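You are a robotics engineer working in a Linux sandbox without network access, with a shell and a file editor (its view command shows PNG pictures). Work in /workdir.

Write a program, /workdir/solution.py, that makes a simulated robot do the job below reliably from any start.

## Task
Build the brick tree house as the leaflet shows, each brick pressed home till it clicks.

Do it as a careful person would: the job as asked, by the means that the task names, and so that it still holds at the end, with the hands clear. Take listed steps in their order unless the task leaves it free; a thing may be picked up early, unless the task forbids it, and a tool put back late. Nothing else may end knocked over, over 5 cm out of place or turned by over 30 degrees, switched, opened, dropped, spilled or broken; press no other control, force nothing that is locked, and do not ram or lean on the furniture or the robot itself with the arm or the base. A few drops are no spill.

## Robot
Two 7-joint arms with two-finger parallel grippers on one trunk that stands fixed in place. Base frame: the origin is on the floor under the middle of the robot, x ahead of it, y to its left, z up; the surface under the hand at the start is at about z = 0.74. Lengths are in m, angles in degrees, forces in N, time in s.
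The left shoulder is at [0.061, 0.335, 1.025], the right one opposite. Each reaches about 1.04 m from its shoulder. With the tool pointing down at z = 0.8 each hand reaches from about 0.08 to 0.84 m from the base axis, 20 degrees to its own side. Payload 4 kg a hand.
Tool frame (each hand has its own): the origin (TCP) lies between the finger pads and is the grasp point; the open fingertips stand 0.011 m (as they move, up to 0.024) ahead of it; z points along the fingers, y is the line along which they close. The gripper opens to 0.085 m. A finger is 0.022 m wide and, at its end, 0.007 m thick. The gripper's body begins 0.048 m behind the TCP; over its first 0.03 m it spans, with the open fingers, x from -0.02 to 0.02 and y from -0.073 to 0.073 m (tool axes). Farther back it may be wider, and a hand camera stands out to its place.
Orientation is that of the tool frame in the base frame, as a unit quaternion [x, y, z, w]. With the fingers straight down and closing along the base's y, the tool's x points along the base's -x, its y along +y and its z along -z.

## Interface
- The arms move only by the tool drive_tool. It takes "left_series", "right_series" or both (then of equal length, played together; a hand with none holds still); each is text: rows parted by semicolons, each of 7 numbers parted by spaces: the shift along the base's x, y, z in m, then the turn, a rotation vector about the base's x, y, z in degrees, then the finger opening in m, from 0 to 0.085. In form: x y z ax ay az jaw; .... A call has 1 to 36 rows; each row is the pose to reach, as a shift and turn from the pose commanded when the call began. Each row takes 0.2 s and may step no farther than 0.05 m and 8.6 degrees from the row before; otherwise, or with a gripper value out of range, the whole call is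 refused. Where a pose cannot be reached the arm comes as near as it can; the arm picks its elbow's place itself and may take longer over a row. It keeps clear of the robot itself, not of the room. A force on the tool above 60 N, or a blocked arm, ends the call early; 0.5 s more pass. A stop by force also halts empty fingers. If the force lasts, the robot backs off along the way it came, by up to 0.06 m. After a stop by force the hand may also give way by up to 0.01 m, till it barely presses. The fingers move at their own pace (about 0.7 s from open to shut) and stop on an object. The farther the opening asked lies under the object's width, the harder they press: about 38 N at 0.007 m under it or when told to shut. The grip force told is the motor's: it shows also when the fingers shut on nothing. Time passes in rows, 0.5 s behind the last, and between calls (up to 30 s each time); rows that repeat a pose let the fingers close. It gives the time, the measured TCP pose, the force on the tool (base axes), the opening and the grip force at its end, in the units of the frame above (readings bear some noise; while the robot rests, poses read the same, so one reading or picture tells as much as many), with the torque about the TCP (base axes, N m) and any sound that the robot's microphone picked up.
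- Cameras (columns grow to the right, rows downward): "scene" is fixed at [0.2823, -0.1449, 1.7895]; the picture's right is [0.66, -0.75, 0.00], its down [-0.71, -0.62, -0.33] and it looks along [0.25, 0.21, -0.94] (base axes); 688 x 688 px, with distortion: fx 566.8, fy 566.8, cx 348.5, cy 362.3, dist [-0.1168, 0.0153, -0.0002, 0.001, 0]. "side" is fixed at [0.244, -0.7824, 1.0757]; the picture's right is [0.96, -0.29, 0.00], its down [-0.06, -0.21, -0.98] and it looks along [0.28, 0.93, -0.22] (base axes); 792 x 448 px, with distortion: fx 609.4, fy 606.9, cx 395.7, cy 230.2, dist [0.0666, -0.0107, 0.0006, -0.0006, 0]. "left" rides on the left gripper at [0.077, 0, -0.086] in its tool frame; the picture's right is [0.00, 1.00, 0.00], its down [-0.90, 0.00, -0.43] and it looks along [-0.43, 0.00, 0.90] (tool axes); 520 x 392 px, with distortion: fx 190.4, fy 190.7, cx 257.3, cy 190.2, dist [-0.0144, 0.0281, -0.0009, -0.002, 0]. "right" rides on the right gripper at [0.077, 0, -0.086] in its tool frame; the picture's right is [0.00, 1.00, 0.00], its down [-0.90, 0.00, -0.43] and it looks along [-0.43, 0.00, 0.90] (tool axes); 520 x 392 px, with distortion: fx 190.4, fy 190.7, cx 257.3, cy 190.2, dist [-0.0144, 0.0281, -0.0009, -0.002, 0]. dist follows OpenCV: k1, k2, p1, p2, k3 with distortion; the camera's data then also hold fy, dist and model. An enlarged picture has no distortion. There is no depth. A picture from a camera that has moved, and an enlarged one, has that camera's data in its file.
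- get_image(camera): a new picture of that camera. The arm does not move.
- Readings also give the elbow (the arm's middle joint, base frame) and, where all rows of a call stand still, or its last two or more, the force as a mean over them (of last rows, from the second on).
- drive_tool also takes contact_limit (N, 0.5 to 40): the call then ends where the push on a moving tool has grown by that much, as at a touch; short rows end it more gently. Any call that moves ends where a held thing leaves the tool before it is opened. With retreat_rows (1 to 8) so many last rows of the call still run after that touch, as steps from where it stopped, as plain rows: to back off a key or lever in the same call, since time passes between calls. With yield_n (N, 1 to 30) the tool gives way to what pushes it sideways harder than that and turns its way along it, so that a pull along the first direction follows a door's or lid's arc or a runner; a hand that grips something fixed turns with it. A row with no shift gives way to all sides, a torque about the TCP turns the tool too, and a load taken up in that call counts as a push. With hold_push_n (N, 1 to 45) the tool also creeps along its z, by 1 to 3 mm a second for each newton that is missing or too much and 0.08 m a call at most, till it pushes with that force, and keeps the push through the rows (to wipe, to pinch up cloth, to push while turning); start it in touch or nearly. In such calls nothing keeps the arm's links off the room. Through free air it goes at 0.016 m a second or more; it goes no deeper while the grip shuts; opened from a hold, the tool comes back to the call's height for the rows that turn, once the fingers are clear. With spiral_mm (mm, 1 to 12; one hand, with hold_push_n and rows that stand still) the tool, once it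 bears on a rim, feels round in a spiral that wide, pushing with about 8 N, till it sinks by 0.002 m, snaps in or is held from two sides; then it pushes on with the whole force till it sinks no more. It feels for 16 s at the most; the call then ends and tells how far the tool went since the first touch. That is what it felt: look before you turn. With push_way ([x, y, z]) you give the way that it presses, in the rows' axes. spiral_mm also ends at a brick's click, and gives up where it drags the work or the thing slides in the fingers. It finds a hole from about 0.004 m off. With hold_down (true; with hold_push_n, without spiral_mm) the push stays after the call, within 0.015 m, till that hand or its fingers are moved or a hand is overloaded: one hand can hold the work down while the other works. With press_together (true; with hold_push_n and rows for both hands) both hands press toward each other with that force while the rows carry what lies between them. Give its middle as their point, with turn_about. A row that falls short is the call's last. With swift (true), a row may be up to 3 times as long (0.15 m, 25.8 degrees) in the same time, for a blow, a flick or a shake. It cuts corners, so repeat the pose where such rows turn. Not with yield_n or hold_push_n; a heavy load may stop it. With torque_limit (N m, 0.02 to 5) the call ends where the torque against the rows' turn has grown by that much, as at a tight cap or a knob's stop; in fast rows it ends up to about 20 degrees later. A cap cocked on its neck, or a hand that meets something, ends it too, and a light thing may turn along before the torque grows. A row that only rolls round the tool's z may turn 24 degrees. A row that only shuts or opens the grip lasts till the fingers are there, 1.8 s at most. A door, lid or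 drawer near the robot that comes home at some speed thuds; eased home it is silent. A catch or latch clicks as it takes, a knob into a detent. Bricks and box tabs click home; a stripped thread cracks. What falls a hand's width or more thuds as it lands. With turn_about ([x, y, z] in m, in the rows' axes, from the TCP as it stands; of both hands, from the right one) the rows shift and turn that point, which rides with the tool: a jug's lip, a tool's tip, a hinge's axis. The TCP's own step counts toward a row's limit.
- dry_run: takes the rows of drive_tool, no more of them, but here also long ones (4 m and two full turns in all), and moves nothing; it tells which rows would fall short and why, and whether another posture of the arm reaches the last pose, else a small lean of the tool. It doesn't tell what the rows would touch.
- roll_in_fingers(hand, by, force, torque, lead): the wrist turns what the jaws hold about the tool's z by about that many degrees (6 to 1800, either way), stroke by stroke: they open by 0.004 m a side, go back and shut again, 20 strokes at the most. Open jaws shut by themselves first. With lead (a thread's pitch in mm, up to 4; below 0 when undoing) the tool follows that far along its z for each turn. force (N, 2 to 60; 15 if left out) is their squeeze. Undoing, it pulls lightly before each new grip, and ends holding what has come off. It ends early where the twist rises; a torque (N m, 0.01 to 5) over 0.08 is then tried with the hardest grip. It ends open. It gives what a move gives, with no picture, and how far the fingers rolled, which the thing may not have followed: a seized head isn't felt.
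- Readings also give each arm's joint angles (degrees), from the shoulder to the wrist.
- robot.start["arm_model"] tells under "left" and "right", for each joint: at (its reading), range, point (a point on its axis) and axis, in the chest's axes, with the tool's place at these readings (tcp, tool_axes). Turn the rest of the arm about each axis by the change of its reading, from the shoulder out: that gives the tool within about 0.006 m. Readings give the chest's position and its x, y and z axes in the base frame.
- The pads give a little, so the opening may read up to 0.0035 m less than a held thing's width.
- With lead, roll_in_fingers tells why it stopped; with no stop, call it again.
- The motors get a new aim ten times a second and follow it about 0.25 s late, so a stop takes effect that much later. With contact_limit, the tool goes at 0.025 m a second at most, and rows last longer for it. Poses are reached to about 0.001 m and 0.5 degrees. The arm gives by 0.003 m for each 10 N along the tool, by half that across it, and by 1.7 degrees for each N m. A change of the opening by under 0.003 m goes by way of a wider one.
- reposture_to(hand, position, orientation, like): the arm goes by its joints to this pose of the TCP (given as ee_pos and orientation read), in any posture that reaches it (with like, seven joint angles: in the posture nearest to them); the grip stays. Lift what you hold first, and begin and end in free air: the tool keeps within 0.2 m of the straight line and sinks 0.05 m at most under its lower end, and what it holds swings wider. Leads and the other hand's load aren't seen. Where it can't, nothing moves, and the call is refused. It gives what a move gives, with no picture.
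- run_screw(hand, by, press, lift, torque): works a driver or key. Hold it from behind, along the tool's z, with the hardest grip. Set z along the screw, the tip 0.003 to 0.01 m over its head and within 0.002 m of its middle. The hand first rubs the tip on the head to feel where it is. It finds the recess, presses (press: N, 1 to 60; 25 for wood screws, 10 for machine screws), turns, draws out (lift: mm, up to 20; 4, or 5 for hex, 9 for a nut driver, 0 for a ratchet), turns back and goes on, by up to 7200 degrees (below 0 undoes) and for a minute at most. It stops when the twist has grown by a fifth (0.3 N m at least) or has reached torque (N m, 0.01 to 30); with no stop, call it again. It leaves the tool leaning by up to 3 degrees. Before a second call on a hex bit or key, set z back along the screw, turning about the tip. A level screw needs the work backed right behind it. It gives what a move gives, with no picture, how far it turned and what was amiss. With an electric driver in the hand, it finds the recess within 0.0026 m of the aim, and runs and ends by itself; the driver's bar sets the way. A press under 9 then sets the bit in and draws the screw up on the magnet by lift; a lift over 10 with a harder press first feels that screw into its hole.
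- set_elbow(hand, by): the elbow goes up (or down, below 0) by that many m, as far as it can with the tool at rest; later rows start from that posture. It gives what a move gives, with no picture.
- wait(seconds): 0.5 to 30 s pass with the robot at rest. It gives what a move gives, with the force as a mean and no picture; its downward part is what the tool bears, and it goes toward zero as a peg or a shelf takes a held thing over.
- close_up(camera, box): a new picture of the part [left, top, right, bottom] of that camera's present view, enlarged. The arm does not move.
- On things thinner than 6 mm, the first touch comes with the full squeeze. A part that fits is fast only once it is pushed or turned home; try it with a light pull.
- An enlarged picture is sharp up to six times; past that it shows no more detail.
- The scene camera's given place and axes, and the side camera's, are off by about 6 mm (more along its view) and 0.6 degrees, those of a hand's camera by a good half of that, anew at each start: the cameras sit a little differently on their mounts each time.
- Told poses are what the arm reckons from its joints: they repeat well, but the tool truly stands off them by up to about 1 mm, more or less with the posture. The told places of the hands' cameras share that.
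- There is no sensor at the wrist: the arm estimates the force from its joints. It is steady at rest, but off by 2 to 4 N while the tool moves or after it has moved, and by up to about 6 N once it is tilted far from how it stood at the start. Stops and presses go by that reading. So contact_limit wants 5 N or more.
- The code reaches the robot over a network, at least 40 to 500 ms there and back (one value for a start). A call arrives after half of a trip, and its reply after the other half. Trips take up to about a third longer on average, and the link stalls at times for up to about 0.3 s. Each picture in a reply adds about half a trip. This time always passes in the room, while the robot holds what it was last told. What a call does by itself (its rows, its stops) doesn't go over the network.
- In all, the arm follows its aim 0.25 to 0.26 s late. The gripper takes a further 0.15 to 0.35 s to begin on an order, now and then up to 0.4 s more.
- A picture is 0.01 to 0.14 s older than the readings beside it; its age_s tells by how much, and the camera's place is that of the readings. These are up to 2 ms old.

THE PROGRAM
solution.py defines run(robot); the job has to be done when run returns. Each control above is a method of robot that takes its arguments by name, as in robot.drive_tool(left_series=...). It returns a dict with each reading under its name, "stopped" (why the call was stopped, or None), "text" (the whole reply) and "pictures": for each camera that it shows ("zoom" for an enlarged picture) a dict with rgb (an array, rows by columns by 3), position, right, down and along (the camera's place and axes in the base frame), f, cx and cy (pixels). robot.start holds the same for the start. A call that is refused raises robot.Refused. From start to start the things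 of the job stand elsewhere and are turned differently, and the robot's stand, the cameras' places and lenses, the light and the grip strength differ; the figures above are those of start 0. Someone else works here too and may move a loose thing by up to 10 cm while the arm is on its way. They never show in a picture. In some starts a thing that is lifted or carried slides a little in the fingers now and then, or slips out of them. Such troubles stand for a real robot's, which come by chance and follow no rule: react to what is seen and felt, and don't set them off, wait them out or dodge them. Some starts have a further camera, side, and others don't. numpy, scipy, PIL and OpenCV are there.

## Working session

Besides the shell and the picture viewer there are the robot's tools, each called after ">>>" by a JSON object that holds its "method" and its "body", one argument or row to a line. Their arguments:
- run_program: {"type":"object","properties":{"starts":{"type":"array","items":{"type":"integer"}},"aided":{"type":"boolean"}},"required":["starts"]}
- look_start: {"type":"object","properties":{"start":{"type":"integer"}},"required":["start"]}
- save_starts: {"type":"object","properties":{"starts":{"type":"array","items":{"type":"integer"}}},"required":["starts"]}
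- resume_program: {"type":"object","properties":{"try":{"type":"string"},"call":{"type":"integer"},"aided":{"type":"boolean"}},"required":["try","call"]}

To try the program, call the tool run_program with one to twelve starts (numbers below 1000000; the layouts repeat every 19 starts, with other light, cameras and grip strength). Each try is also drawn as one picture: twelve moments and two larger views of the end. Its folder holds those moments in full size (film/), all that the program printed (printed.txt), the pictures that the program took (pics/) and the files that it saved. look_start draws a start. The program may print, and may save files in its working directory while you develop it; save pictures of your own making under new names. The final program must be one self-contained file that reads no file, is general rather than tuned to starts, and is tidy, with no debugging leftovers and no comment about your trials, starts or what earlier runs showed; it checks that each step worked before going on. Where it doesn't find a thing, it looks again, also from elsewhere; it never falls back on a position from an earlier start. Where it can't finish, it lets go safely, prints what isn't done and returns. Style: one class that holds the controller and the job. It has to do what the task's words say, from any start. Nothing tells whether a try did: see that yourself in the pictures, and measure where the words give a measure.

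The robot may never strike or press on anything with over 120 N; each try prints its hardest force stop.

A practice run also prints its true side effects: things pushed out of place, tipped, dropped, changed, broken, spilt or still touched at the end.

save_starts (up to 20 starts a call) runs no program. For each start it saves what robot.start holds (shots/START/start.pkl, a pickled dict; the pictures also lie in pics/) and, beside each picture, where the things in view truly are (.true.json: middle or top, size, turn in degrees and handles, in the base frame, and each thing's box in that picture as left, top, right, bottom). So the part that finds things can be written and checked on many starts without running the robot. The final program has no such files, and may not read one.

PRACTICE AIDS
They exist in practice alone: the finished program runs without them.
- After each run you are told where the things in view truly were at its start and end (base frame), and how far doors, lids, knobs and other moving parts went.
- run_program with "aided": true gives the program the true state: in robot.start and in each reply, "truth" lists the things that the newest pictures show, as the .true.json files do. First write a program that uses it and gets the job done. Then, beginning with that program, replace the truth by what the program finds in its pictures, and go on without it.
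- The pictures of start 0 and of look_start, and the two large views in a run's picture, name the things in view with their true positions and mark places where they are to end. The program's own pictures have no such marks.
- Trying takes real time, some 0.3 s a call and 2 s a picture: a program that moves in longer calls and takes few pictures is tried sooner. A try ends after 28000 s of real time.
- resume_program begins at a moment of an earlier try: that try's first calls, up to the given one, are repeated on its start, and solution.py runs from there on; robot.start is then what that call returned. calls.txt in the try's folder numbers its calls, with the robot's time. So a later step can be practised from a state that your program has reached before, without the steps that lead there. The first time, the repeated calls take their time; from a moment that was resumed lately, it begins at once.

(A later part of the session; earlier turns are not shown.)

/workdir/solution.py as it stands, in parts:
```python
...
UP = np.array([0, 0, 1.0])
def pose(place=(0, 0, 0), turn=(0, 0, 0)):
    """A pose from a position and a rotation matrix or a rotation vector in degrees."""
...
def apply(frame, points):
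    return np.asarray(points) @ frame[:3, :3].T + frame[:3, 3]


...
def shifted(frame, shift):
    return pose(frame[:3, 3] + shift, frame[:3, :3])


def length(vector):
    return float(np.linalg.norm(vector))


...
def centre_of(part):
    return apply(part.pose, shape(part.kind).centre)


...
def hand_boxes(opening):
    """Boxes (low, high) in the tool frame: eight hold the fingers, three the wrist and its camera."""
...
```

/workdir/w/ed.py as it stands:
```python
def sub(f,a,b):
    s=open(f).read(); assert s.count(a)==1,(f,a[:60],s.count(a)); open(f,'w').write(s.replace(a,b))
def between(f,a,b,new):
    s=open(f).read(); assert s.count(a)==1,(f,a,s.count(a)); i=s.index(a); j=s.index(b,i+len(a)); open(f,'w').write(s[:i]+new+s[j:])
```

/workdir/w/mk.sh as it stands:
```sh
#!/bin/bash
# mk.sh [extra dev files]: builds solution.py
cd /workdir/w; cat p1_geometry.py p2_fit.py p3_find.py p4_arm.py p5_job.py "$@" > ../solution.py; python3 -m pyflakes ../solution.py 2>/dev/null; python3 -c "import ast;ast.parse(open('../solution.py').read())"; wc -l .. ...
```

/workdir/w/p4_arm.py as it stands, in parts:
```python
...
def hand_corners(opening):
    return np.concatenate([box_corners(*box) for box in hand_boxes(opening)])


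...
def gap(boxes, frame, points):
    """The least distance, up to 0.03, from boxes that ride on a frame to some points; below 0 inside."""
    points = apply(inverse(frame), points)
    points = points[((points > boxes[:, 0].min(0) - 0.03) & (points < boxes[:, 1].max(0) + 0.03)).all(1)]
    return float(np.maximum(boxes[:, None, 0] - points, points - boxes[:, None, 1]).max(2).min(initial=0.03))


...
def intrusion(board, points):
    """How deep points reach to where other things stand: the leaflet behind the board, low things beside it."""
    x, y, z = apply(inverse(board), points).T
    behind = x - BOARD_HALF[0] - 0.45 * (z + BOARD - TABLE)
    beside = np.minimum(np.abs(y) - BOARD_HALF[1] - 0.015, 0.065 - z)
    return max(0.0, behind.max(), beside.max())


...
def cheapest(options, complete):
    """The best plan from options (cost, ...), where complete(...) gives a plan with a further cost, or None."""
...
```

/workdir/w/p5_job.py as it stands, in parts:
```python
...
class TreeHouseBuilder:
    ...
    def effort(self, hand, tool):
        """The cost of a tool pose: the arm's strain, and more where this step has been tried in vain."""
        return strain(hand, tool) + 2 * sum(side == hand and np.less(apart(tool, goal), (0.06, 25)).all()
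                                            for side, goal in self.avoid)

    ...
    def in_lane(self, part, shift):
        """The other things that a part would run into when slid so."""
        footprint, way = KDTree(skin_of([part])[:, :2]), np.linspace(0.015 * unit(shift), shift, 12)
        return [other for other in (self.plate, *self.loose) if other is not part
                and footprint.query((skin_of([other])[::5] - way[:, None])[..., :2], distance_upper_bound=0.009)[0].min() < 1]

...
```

```bash
cd /workdir/w; cat p3_find.py
```

```text
# ---------------------------------------------------------------- finding loose parts

TABLE, BOARD = 0.740, 0.751
BOARD_HALF = np.array([0.175, 0.450])

# colour: ranges of hue, of saturation and of brightness beside the table's; the later ones are for glare
COLOURS = {
    "red": [((-25, 9), (0.22, 1.0), (0.15, 9))],
    "brown": [((9, 31), (0.16, 0.78), (0.03, 0.62)), ((5, 26), (0.12, 0.33), (0.5, 0.85)),
              ((-45, 21), (0.05, 0.18), (0.3, 1.0))],
    "orange": [((11, 29), (0.50, 1.0), (0.62, 9)), ((11, 29), (0.78, 1.0), (0.35, 9)),
               ((6, 22), (0.22, 0.5), (0.95, 9))],
    "yellow": [((30, 52), (0.52, 1.0), (0.35, 9)), ((26, 45), (0.32, 0.52), (0.85, 9))],
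    "light green": [((66, 92), (0.22, 1.0), (0.20, 9))],
    "green": [((104, 160), (0.12, 1.0), (0.08, 9))],
    "blue": [((205, 250), (0.12, 1.0), (0.10, 9))],
}
COARSE = (0.002, 0.002, 0.0015, 0.001, 0.0007, 0.0005, 0.0003, 0.0003)
FINE = (0.001, 0.0007, 0.0005, 0.0003, 0.0002, 0.0002)


def paint(view, points, grow=0.0):
    """The mask of the outline round some points, grown by so many m."""
    mask = np.zeros(view.size[::-1], np.uint8)
    hull = cv2.convexHull((project(view, points).clip(-4000, 4000) * 16).astype(np.int32))
    cv2.fillConvexPoly(mask, hull, 1, shift=4)
    if grow:
        width = max(1, round(2 * abs(grow) * pixels_per_metre(view, np.mean(points, 0))))
        cv2.polylines(mask, [hull], True, int(grow > 0), width, shift=4)
    return mask > 0


def balanced(view):
    """Hue, saturation and brightness, measured against the pale table top in the picture."""
    rgb = cv2.GaussianBlur(view.rgb, (0, 0), 0.8) + 1
    sample = rgb[::4, ::4][~view.hidden[::4, ::4]]
    ground = np.median(sample[sample.sum(1) >= np.percentile(sample.sum(1), 60)], 0)
    share = sample / ground
    pale = sample[(share.min(1) > 0.75 * share.max(1)) & (share.max(1) > 0.55) & (sample.max(1) < 250)]
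    ground = np.median(pale, 0) if len(pale) > 100 else ground
    hsv = cv2.cvtColor((rgb / ground * (1, 0.97, 0.88)).astype(np.float32), cv2.COLOR_RGB2HSV)
    hsv[..., 0] = (hsv[..., 0] + 60) % 360 - 60
    return hsv


def colour_mask(hsv, colour):
    return np.any([((hsv >= np.array(ranges)[:, 0]) & (hsv <= np.array(ranges)[:, 1])).all(-1)
                   for ranges in COLOURS[colour]], 0)


def find_board(views):
    """The pose of the building board, which is a little yellower than the table round it."""
    cell = 0.002
    axes = np.arange(0.30, 1.05, cell), np.arange(-0.65, 0.90, cell)
    grid = np.stack(np.meshgrid(*axes, [BOARD], indexing="ij"), -1)[:, :, 0]
    steps = np.zeros((2,) + grid.shape[:2], np.float32)
    for view in views:
        rgb = cv2.GaussianBlur(view.rgb, (0, 0), 1) + 4
        pale = (rgb.min(2) > 0.55 * rgb.max(2)) & (rgb.mean(2) > 70) & ~view.hidden
        tint = np.where(pale, np.log(rgb[..., :2].mean(2) / rgb[..., 2]), np.nan).astype(np.float32)
        tint = cv2.remap(tint, project(view, grid).astype(np.float32), None, cv2.INTER_LINEAR, borderValue=np.nan)
        for axis in (0, 1):
            step = sum(np.roll(tint, -k, axis) - np.roll(tint, k, axis) for k in (1, 2, 3)) / 3
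            steps[axis] += np.where(np.abs(step) < 0.25, step.clip(-0.1, 0.1), 0)
    found = []
    for yaw in np.arange(-12, 12.1, 0.5):
        turn = pose((0, 0, BOARD), (0, 0, yaw))
        cells = (apply(turn, grid)[..., :2] - grid[0, 0, :2]) / cell
        middle, strength = np.zeros(3), 0.0
        for axis, half in enumerate(np.round(BOARD_HALF / cell).astype(int)):
            step = cv2.remap(steps[axis], cells[..., ::-1].astype(np.float32), None, cv2.INTER_LINEAR).sum(1 - axis)
            gain = 2 * step[:-2 * half] - step[2 * half:]
            middle[axis], strength = axes[axis][gain.argmax()] + BOARD_HALF[axis], strength + gain.max()
        found.append((strength, turn @ pose(middle)))
    return max(found, key=lambda entry: entry[0])


@lru_cache(None)
def resting_turns(kind):
    """The ways a part may lie, in families: upright, upside down, on a side or end, and propped either way up."""
    solid = shape(kind)
    step = min(11.25, 0.25 / solid.half[0])

    def spun(tip, span, coarser=1.0):
        return [pose(turn=(0, 0, yaw)) @ pose(turn=tip) for yaw in np.arange(0, span, step * coarser)]

    families = [spun((0, 0, 0), solid.period)]
    if kind == "base plate":
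        return families
    overturned = (0, 142 if solid.sloped else 180, 0)
    families.append(spun(overturned, solid.period))
    if solid.height == BRICK:
        tips = [(90, 0, 0)] + [(0, -90, 0)] * (solid.period != 90) + [(-90, 0, 0)] * solid.sloped
        families += [spun(tip, 360) for tip in tips]
    lean = min(22, 0.55 / solid.half[0])
    return families + [[pose(turn=lean * np.array([np.cos(way), np.sin(way), 0])) @ turn
                        for way in np.radians(np.arange(0, 360, 45)) for turn in spun(tip, solid.period, 1.4)]
                       for tip in ((0, 0, 0), overturned)]


def area_of(view, parts, grow=0.003):
    """The mask of the outlines of some parts."""
    return np.any([np.zeros_like(view.hidden)]
                  + [paint(view, apply(part.pose, shape(part.kind).outline), grow) for part in parts], 0)


def evidence_for(view, colour, covered):
    """1 where a picture has a colour, -1 where it has not and 0 where other things cover it."""
    mask = cv2.morphologyEx((view.masks[colour] & ~covered).astype(np.uint8), cv2.MORPH_OPEN, np.ones((2, 2)))
    mask = cv2.morphologyEx(mask, cv2.MORPH_CLOSE, np.ones((7, 7)))
    others = np.any([mask for name, mask in view.masks.items() if name != colour], 0)
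    return np.where(mask, 1, np.where(covered | others, 0, -1)).astype(np.float32)


def outline_guesses(view, kind, evidence, pixel):
    """For each way of lying, the poses whose outlines best cover a patch of colour near a pixel."""
    solid = shape(kind)
    shrink = min(1.0, 700 / pixels_per_metre(view, unproject(view, pixel, BOARD)))
    border = round(2.4 * solid.half[0] * 700) + 12
    small = cv2.resize(evidence, None, fx=shrink, fy=shrink, interpolation=cv2.INTER_AREA)
    small = cv2.copyMakeBorder(small, *[2 * border] * 4, cv2.BORDER_CONSTANT, value=0)
    middle = np.round(pixel.clip(0, view.size - 1) * shrink).astype(int) + 2 * border
    window = small[middle[1] - border:middle[1] + border + 1, middle[0] - border:middle[0] + border + 1]
    guesses = []
    for family in resting_turns(kind):
        ranked = []
        for turn in family:
            points = apply(turn, solid.outline - solid.centre)
            height = BOARD - 0.003 - points[:, 2].min()
            outline = (project(view, points + unproject(view, pixel, height)) - pixel) * shrink
            half = min(int(np.abs(outline).max()) + 5, border)
            inside, around = np.zeros((2, 2 * half + 1, 2 * half + 1), np.uint8)
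            hull = cv2.convexHull(((outline + half) * 16).astype(np.int32))
            cv2.polylines(around, [hull], True, 1, 7, shift=4)
            cv2.fillConvexPoly(inside, hull, 1, shift=4)
            template = np.where(inside, 1, -1.0 * around).astype(np.float32)
            _, value, _, at = cv2.minMaxLoc(cv2.matchTemplate(window, template, cv2.TM_CCORR))
            spot = (middle - border + at + half + 0.5 - 2 * border) / shrink - 0.5
            ranked.append((value / np.abs(template).sum(),
                           shifted(turn, unproject(view, spot, height) - apply(turn, solid.centre))))
        ranked.sort(key=lambda entry: -entry[0])
        guesses += ranked[:2 + len(family) // 15]
    return [(value, kind, frame) for value, frame in guesses]


def solids_of(parts):
    return [(shape(part.kind).planes, part.pose, 0.0003) for part in parts]


def share_seen(view, kind, frame, blockers):
    """How much of a part's upper outline lies open to the camera."""
    points = apply(frame, shape(kind).outline)
    points = points[points[:, 2] >= min(points[:, 2].min() + 0.003, points[:, 2].max())]
    seen = in_picture(view, project(view, points))
    seen[seen] = ~view.hidden[tuple(project(view, points[seen]).astype(int).T[::-1])]
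    for planes, place, shrink in blockers:
        seen &= ~behind_solid(apply(inverse(place), view.camera[:3, 3]), apply(inverse(place), points), planes, shrink)
    return float(seen.mean())


def share_coloured(view, part):
    """How much of a part's outline is filled with its colour."""
    solid = shape(part.kind)
    inside = paint(view, apply(part.pose, solid.outline))
    return view.masks[solid.colour][inside].sum() / max(inside.sum(), 1)


def sighting(view, kind, frame, blockers, search=0.003, play=(8, 8, 8)):
    """Fit a loose part from a rough pose. Its merit is 0 where it can't be that part."""
    solid = shape(kind)
    found = fit(view, [(kind, np.eye(4))], frame, (0.008, 0.008, 0.008, *play), COARSE, blockers, search)
    outline = apply(found.pose, solid.outline)
    inside = paint(view, outline)
    around = paint(view, outline, 0.005) & ~inside
    shown = {colour: mask[inside].sum() for colour, mask in view.masks.items()}
    spill = view.masks[solid.colour][around & ~view.model].sum() / max(around.sum(), 1)
    possible = (TABLE - 0.014 < outline[:, 2].min() < BOARD + 0.16
                and shown[solid.colour] > max(0.25 * (inside & ~view.hidden).sum(), 0.7 * max(shown.values())))
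    usual = 1.0 if found.pose[2, 2] > 0.8 else 0.93
    return SimpleNamespace(kind=kind, pose=found.pose, merit=found.score * (1 - 0.7 * spill) * possible * usual,
                           seen=share_seen(view, kind, found.pose, blockers), mask=inside)


def polished(view, part, blockers):
    """A weak fit may have caught the wrong edges: tip it every way or turn it over, and fit again while that helps."""
    for _ in range(6):
        if part.merit > 0.66 or part.seen < 0.9 or part.kind == "base plate":
            break
        middle = pose(shape(part.kind).centre)
        best = max((sighting(view, part.kind, part.pose @ middle @ pose(turn=turn) @ inverse(middle), blockers)
                    for turn in (*14 * np.eye(3), *-14 * np.eye(3), (180, 0, 0))), key=lambda other: other.merit)
        if best.merit < part.merit + 0.02:
            break
        part = best
    return part


def levelled(view, part, blockers):
    """A tilt is hard to tell from straight above: take a part to lie flat unless that fits far worse."""
    middle = pose(shape(part.kind).centre)
    frame = part.pose @ middle
    upward = np.abs(frame[2, :3]).argmax() == np.arange(3)
    axis = frame[:3, :3] @ (upward * np.sign(frame[2, :3]))
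    frame[:3, :3] = pose(turn=turn_between(axis, UP))[:3, :3] @ frame[:3, :3]
    flat = sighting(view, part.kind, frame @ inverse(middle), blockers, play=np.where(upward, 8, 0.02))
    if flat.merit < 0.74 * part.merit:
        return part
    flat.merit = max(flat.merit, part.merit)
    return flat


def recognise(view, known):
    """The loose parts in a picture other than the known ones, and all patches of colour."""
    found, patches = [], []
    covered = view.hidden | area_of(view, [part for part in known if part.kind != "base plate"])
    covered |= area_of(view, known) & view.masks["green"]
    for colour in COLOURS:
        tried = np.zeros_like(covered)
        for _ in range(16):
            evidence = evidence_for(view, colour, covered)
            _, labels, stats, middles = cv2.connectedComponentsWithStats(((evidence > 0) & ~tried).astype(np.uint8))
            if len(stats) < 2 or stats[1:, cv2.CC_STAT_AREA].max() < 100:
                break
            largest = 1 + stats[1:, cv2.CC_STAT_AREA].argmax()
            patch, place = labels == largest, unproject(view, middles[largest], BOARD)
            area = patch.sum() / pixels_per_metre(view, place) ** 2
            patches.append(SimpleNamespace(colour=colour, area=area, place=place))
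            guesses = [guess for kind in KINDS if KINDS[kind][0] == colour
                       and 0.15 < area / (4 * shape(kind).half[:2].prod()) < 6
                       and length(place - view.camera[:3, 3]) < 0.8
                       for guess in outline_guesses(view, kind, evidence, middles[largest])]
            least = max([0.25] + [value - 0.2 for value, _, _ in guesses])
            blockers = solids_of(known + found)
            parts = [sighting(view, kind, frame, blockers) for value, kind, frame in guesses if value > least]
            parts = sorted((part for part in parts if part.merit > 0.2), key=lambda part: -part.merit)
            parts = [polished(view, part, blockers) for part in parts[:4 if parts and parts[0].merit < 0.66 else 1]]
            parts = [part for part in parts if part.merit > 0.3 and (part.mask & patch & ~covered).sum() > 80]
            if parts:
                best = max(parts, key=lambda part: part.merit)
                found.append(levelled(view, best, blockers))
                covered |= cv2.dilate((best.mask | found[-1].mask).astype(np.uint8), np.ones((5, 5))) > 0
            else:
                tried |= patch
    return found, patches


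def near_home(view, kind, home, blockers):
    """The best sighting of a part at or close to a pose, with how far beside and above it the part stands."""
    found = []
    for height, yaw, search in ((0, 0, 0), (0.0035, 0, 0), (0.004, 0, 0.007), (0.004, 10, 0.007), (0.004, -10, 0.007)):
        fitted = fit(view, [(kind, np.eye(4))], home @ pose(height * UP, yaw * UP), (0.004, 0.004, 0.004, 4, 4, 4),
                     (COARSE if search else COARSE[2:]) + FINE[-2:], blockers, search)
        *beside, above = (inverse(home) @ fitted.pose)[:3, 3]
        found.append(SimpleNamespace(kind=kind, pose=fitted.pose, beside=length(beside), above=above,
                                     merit=fitted.score - 8 * length(beside)))
    best = max(found, key=lambda part: part.merit)
    best.merit *= share_coloured(view, best) > 0.3
    return best


def fallen_onto(view, kind, plate, steps):
    """The best sighting, if any, of a part on the model's studs; only edges other than the model's give it away."""
    solid, model = shape(kind), [placed(other, plate @ place) for other, place in assembly(steps)]
    blockers, guesses = solids_of(model), []
    coloured = cv2.blur(view.masks[solid.colour].astype(np.float32), (15, 15)) > 0.4
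    known = seen_edges(view, assembly(steps), plate, body_only=True)
    known = KDTree(project(view, apply(plate, np.concatenate(
        [known.points + along * known.tangents for along in (-0.0007, 0, 0.0007)]))))

    def novelty(edges, frame):
        return float(np.mean(known.query(project(view, apply(frame, edges.points)))[0] > 2.5))

    for stud, family in product(apply(plate, open_studs(steps)), resting_turns(kind)[:-2]):
        pixel, ranked = project(view, stud + solid.half[2] * UP), []
        for turn in family * bool(in_picture(view, pixel, 30) and coloured[int(pixel[1]), int(pixel[0])]):
            frame = shifted(turn, stud - apply(turn, solid.centre) * (1, 1, 0) - (lowest(kind, turn) - 0.003) * UP)
            edges = seen_edges(view, [(kind, np.eye(4))], frame, body_only=True)
            if len(edges.points) > 20:
                value, frame = best_shift(view, edges, frame, 0.009)
                ranked.append((value * min(novelty(edges, frame), 0.8), frame))
        guesses += sorted(ranked, key=lambda guess: -guess[0])[:2]

    def plausible(parts):
        return sorted((part for part in parts if part.merit > 0.25 and part.seen > 0.8 and not sunk_into(part, model)
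                       and novelty(seen_edges(view, [(kind, np.eye(4))], part.pose, body_only=True), part.pose) > 0.6),
                      key=lambda part: -part.merit)

    guesses.sort(key=lambda guess: -guess[0])
    found = plausible(sighting(view, kind, frame, blockers) for _, frame in guesses[:100])
    return plausible(found + [polished(view, part, blockers) for part in found[:12]])[:1]


def sunk_into(part, others):
    """Whether a part reaches deep into any of some others, which can't be."""
    solid = shape(part.kind)
    core = apply(part.pose, solid.centre + np.concatenate([share * (solid.body - solid.centre) for share in (0.2, 0.6)]))
    return any(gap(shape(other.kind).box[None], other.pose, core) < -0.002 for other in others)


def lies_flat(part):
    return np.abs(part.pose[2, :3]).max() > np.cos(np.radians(1.5))


def over(point, part, margin):
    """Whether a point stands within a margin of a part, as seen from above."""
    return bool(np.linalg.norm((skin_of([part]) - point)[:, :2], axis=1).min() < margin)


def same_place(a, b):
    return (abs(lowest(a.kind, a.pose) - lowest(b.kind, b.pose)) < 0.018
            and (over(centre_of(a), b, 0.008) or over(centre_of(b), a, 0.008)))
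```

```bash
cd /workdir/w; cp ../solution.py before.txt; awk 'length>120{print FILENAME":"FNR": "$0}' p[1-5]_*.py
```

```text
p2_fit.py:184:     score = np.average(merit, weights=np.where(edges.on_body, 1, min(0.4, 0.5 * on_body / max(len(merit) - on_body, 1))))
p3_find.py:298:     core = apply(part.pose, solid.centre + np.concatenate([share * (solid.body - solid.centre) for share in (0.2, 0.6)]))
p4_arm.py:64:     return (abs(arm.twist) / 180) ** 2 + np.maximum(0, (20 * (arm.stretch - 0.69), (arm.bend - 95) / 20, 0.55 - arm.stoop)).sum()
p5_job.py:48:         return pose(self.readings[f"{hand}_ee_pos"], Rotation.from_quat(self.readings[f"{hand}_orientation"]).as_matrix())
p5_job.py:334:             near = [other for other in fresh if other.kind == part.kind and length(centre_of(other) - centre_of(part)) < 0.03]
p5_job.py:351:         flat = [part for part in self.loose if part.pose[2, 2] > 0.999 and inside_board(self.board, centre_of(part)) > 0.01]
p5_job.py:360:                     seen.append((BOARD + shape(part.kind).half[2]) * UP - centre_of(found) + centre_of(part) * (1, 1, 0))
p5_job.py:442:                 and footprint.query((skin_of([other])[::5] - way[:, None])[..., :2], distance_upper_bound=0.009)[0].min() < 1]
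p5_job.py:446:         return cheapest(options, lambda shift: SimpleNamespace(shift=shift, cost=penalty * len(self.in_lane(part, shift)))).shift
p5_job.py:502:         sites = apply(self.board, [(x, y, 0) for x in np.arange(-0.14, 0.15, 0.02) for y in np.arange(-0.40, 0.41, 0.02)])
p5_job.py:550:             put = take and self.plan_putting(part.kind, hand, grip, resting, sites[hand], obstacles, ready and regrasps < 2)
p5_job.py:590:                     if all(self.effort(hand, shifted(tool, lift * UP)) < 1 for tool in tools for lift in (0, 0.03)) and all(
```

```bash
cd /workdir/w; sed -n 588,593p p5_job.py; cat > _e.py <<'E'
from ed import *
sub('p2_fit.py','''    score = np.average(merit, weights=np.where(edges.on_body, 1, min(0.4, 0.5 * on_body / max(len(merit) - on_body, 1))))
''','''    score = np.average(merit, weights=np.where(edges.on_body, 1,
                                               min(0.4, 0.5 * on_body / max(len(merit) - on_body, 1))))
''')
sub('p3_find.py','''    core = apply(part.pose, solid.centre + np.concatenate([share * (solid.body - solid.centre) for share in (0.2, 0.6)]))
''','''    core = apply(part.pose,
                 solid.centre + np.concatenate([share * (solid.body - solid.centre) for share in (0.2, 0.6)]))
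''')
sub('p4_arm.py','''    return (abs(arm.twist) / 180) ** 2 + np.maximum(0, (20 * (arm.stretch - 0.69), (arm.bend - 95) / 20, 0.55 - arm.stoop)).sum()
''','''    return ((abs(arm.twist) / 180) ** 2
            + np.maximum(0, (20 * (arm.stretch - 0.69), (arm.bend - 95) / 20, 0.55 - arm.stoop)).sum())
''')
f='p5_job.py'
sub(f,'''        return pose(self.readings[f"{hand}_ee_pos"], Rotation''','''        return pose(self.readings[f"{hand}_ee_pos"],
                    Rotation''')
sub(f,'''near = [other for other in fresh if other.kind == part.kind and length(''','''near = [other for other in fresh
                    if other.kind == part.kind and length(''')
sub(f,'''flat = [part for part in self.loose if part.pose[2, 2] > 0.999''','''flat = [part for part in self.loose
                if part.pose[2, 2] > 0.999''')
sub(f,'''* UP - centre_of(found) + centre_of(part) * (1, 1, 0))''','''* UP - centre_of(found)
                                + centre_of(part) * (1, 1, 0))''')
sub(f,'''[..., :2], distance_upper_bound=0.009)''','''[..., :2],
                                    distance_upper_bound=0.009)''')
sub(f,'''        return cheapest(options, lambda shift: SimpleNamespace(shift=shift, cost=penalty * len(self.in_lane(part, shift)))).shift
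''','''        return cheapest(options, lambda shift: SimpleNamespace(
            shift=shift, cost=penalty * len(self.in_lane(part, shift)))).shift
''')
sub(f,'''for x in np.arange(-0.14, 0.15, 0.02) for y in np.arange(-0.40''','''for x in np.arange(-0.14, 0.15, 0.02)
                                   for y in np.arange(-0.40''')
sub(f,'''sites[hand], obstacles, ready and regrasps < 2)''','''sites[hand], obstacles,
                                             ready and regrasps < 2)''')
sub(f,'''                    if all(self.effort(hand, shifted(tool, lift * UP)) < 1 for tool in tools for lift in (0, 0.03)) and all(
                            gap(hand_boxes(0), tool, obstacles) > 0.004
                            and intrusion(self.board, apply(tool, hand_corners(0))) < 0.005 for tool in tools):
''','''                    if (all(self.effort(hand, shifted(tool, lift * UP)) < 1 for tool in tools for lift in (0, 0.03))
                            and all(gap(hand_boxes(0), tool, obstacles) > 0.004
                                    and intrusion(self.board, apply(tool, hand_corners(0))) < 0.005 for tool in tools)):
''')
E
python3 _e.py; ./mk.sh; awk 'length>120{print FILENAME":"FNR": "$0}' ../solution.py; python3 -c "
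import ast; print('same tree:', ast.dump(ast.parse(open('before.txt').read()))==ast.dump(ast.parse(open('../solution.py').read())))"; tail -5 ../solution.py; grep -n '#' ../solution.py | cut -c1-130; cp ../solution.py final_v1.txt
```

```text
                for stance in stances(hand, spot, 0):
                    tools = [shifted(on_tips(stance), share * shift) for share in np.linspace(0, 1, 6)]
                    if all(self.effort(hand, shifted(tool, lift * UP)) < 1 for tool in tools for lift in (0, 0.03)) and all(
                            gap(hand_boxes(0), tool, obstacles) > 0.004
                            and intrusion(self.board, apply(tool, hand_corners(0))) < 0.005 for tool in tools):
                        return hand, tools[0]
1884 ../solution.py
same tree: True
            self.park()


def run(robot):
    TreeHouseBuilder(robot).run()
18:# ---------------------------------------------------------------- the bricks and the leaflet
25:# kind: colour, studs along, studs across, height
39:# The leaflet's steps 2 to 10. All parts stand on the base plate's two middle rows.
40:# kind, first stud column (of 0 to 11), bricks beneath, plates beneath, turn
52:TOPS = (10, 11, 14)  # the steps whose parts have nothing on them
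55:# ---------------------------------------------------------------- poses and shapes
251:# ---------------------------------------------------------------- fitting shapes to pictures
438:# ---------------------------------------------------------------- finding loose parts
443:# colour: ranges of hue, of saturation and of brightness beside the table's; the later ones are for glare
752:# ---------------------------------------------------------------- the arms and their room
760:REST_JOINTS = [-79, 15, -60, 103, 13, 70, 115]  # either arm at its rest, with the elbow up and a little out
930:# ---------------------------------------------------------------- the controller and the job
933:LEAD_IN = 0.0033  # a part that has found its studs rests so far above its place till it is pressed
934:FLUSH = 0.0018  # a part that is seen no higher than this above its place is down on it
936:PATIENCE = 3000  # s after which the job is given up
938:SWERVE = 0.22  # an arm that presses down gives way outward by this share of what it gives upward
972:    # ------------------------------------------------------------ moving
1101:    # ------------------------------------------------------------ looking
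1332:    # ------------------------------------------------------------ planning
1531:    # ------------------------------------------------------------ handling
1786:    # ------------------------------------------------------------ the job
```

```bash
python3 -c "
for l in ([329981, 726295, 8604, 672765, 211379, 139904, 657666, 360467, 567564, 184029, 256821, 671653],[390953, 448783, 426677, 466435, 854474, 426168, 647329, 55016, 821351, 433619, 490837, 423696],[167582, 227063, 23083, 673741, 131669, 19164, 739147, 646437, 324800, 908280, 512080, 783661]): print([n%19 for n in l])"; ls /workdir/runs | sed 's/.*start//' | sort -u | grep -c -x -E '390953|448783|426677|466435|854474|426168|647329|55016|821351|433619|490837|423696|167582|227063|23083|673741|131669|19164|739147|646437|324800|908280|512080|783661'
```

```text
[8, 1, 16, 13, 4, 7, 0, 18, 15, 14, 17, 3]
[9, 3, 13, 4, 6, 17, 18, 11, 0, 1, 10, 15]
[2, 13, 17, 1, 18, 12, 9, 0, 14, 4, 11, 6]
0
```

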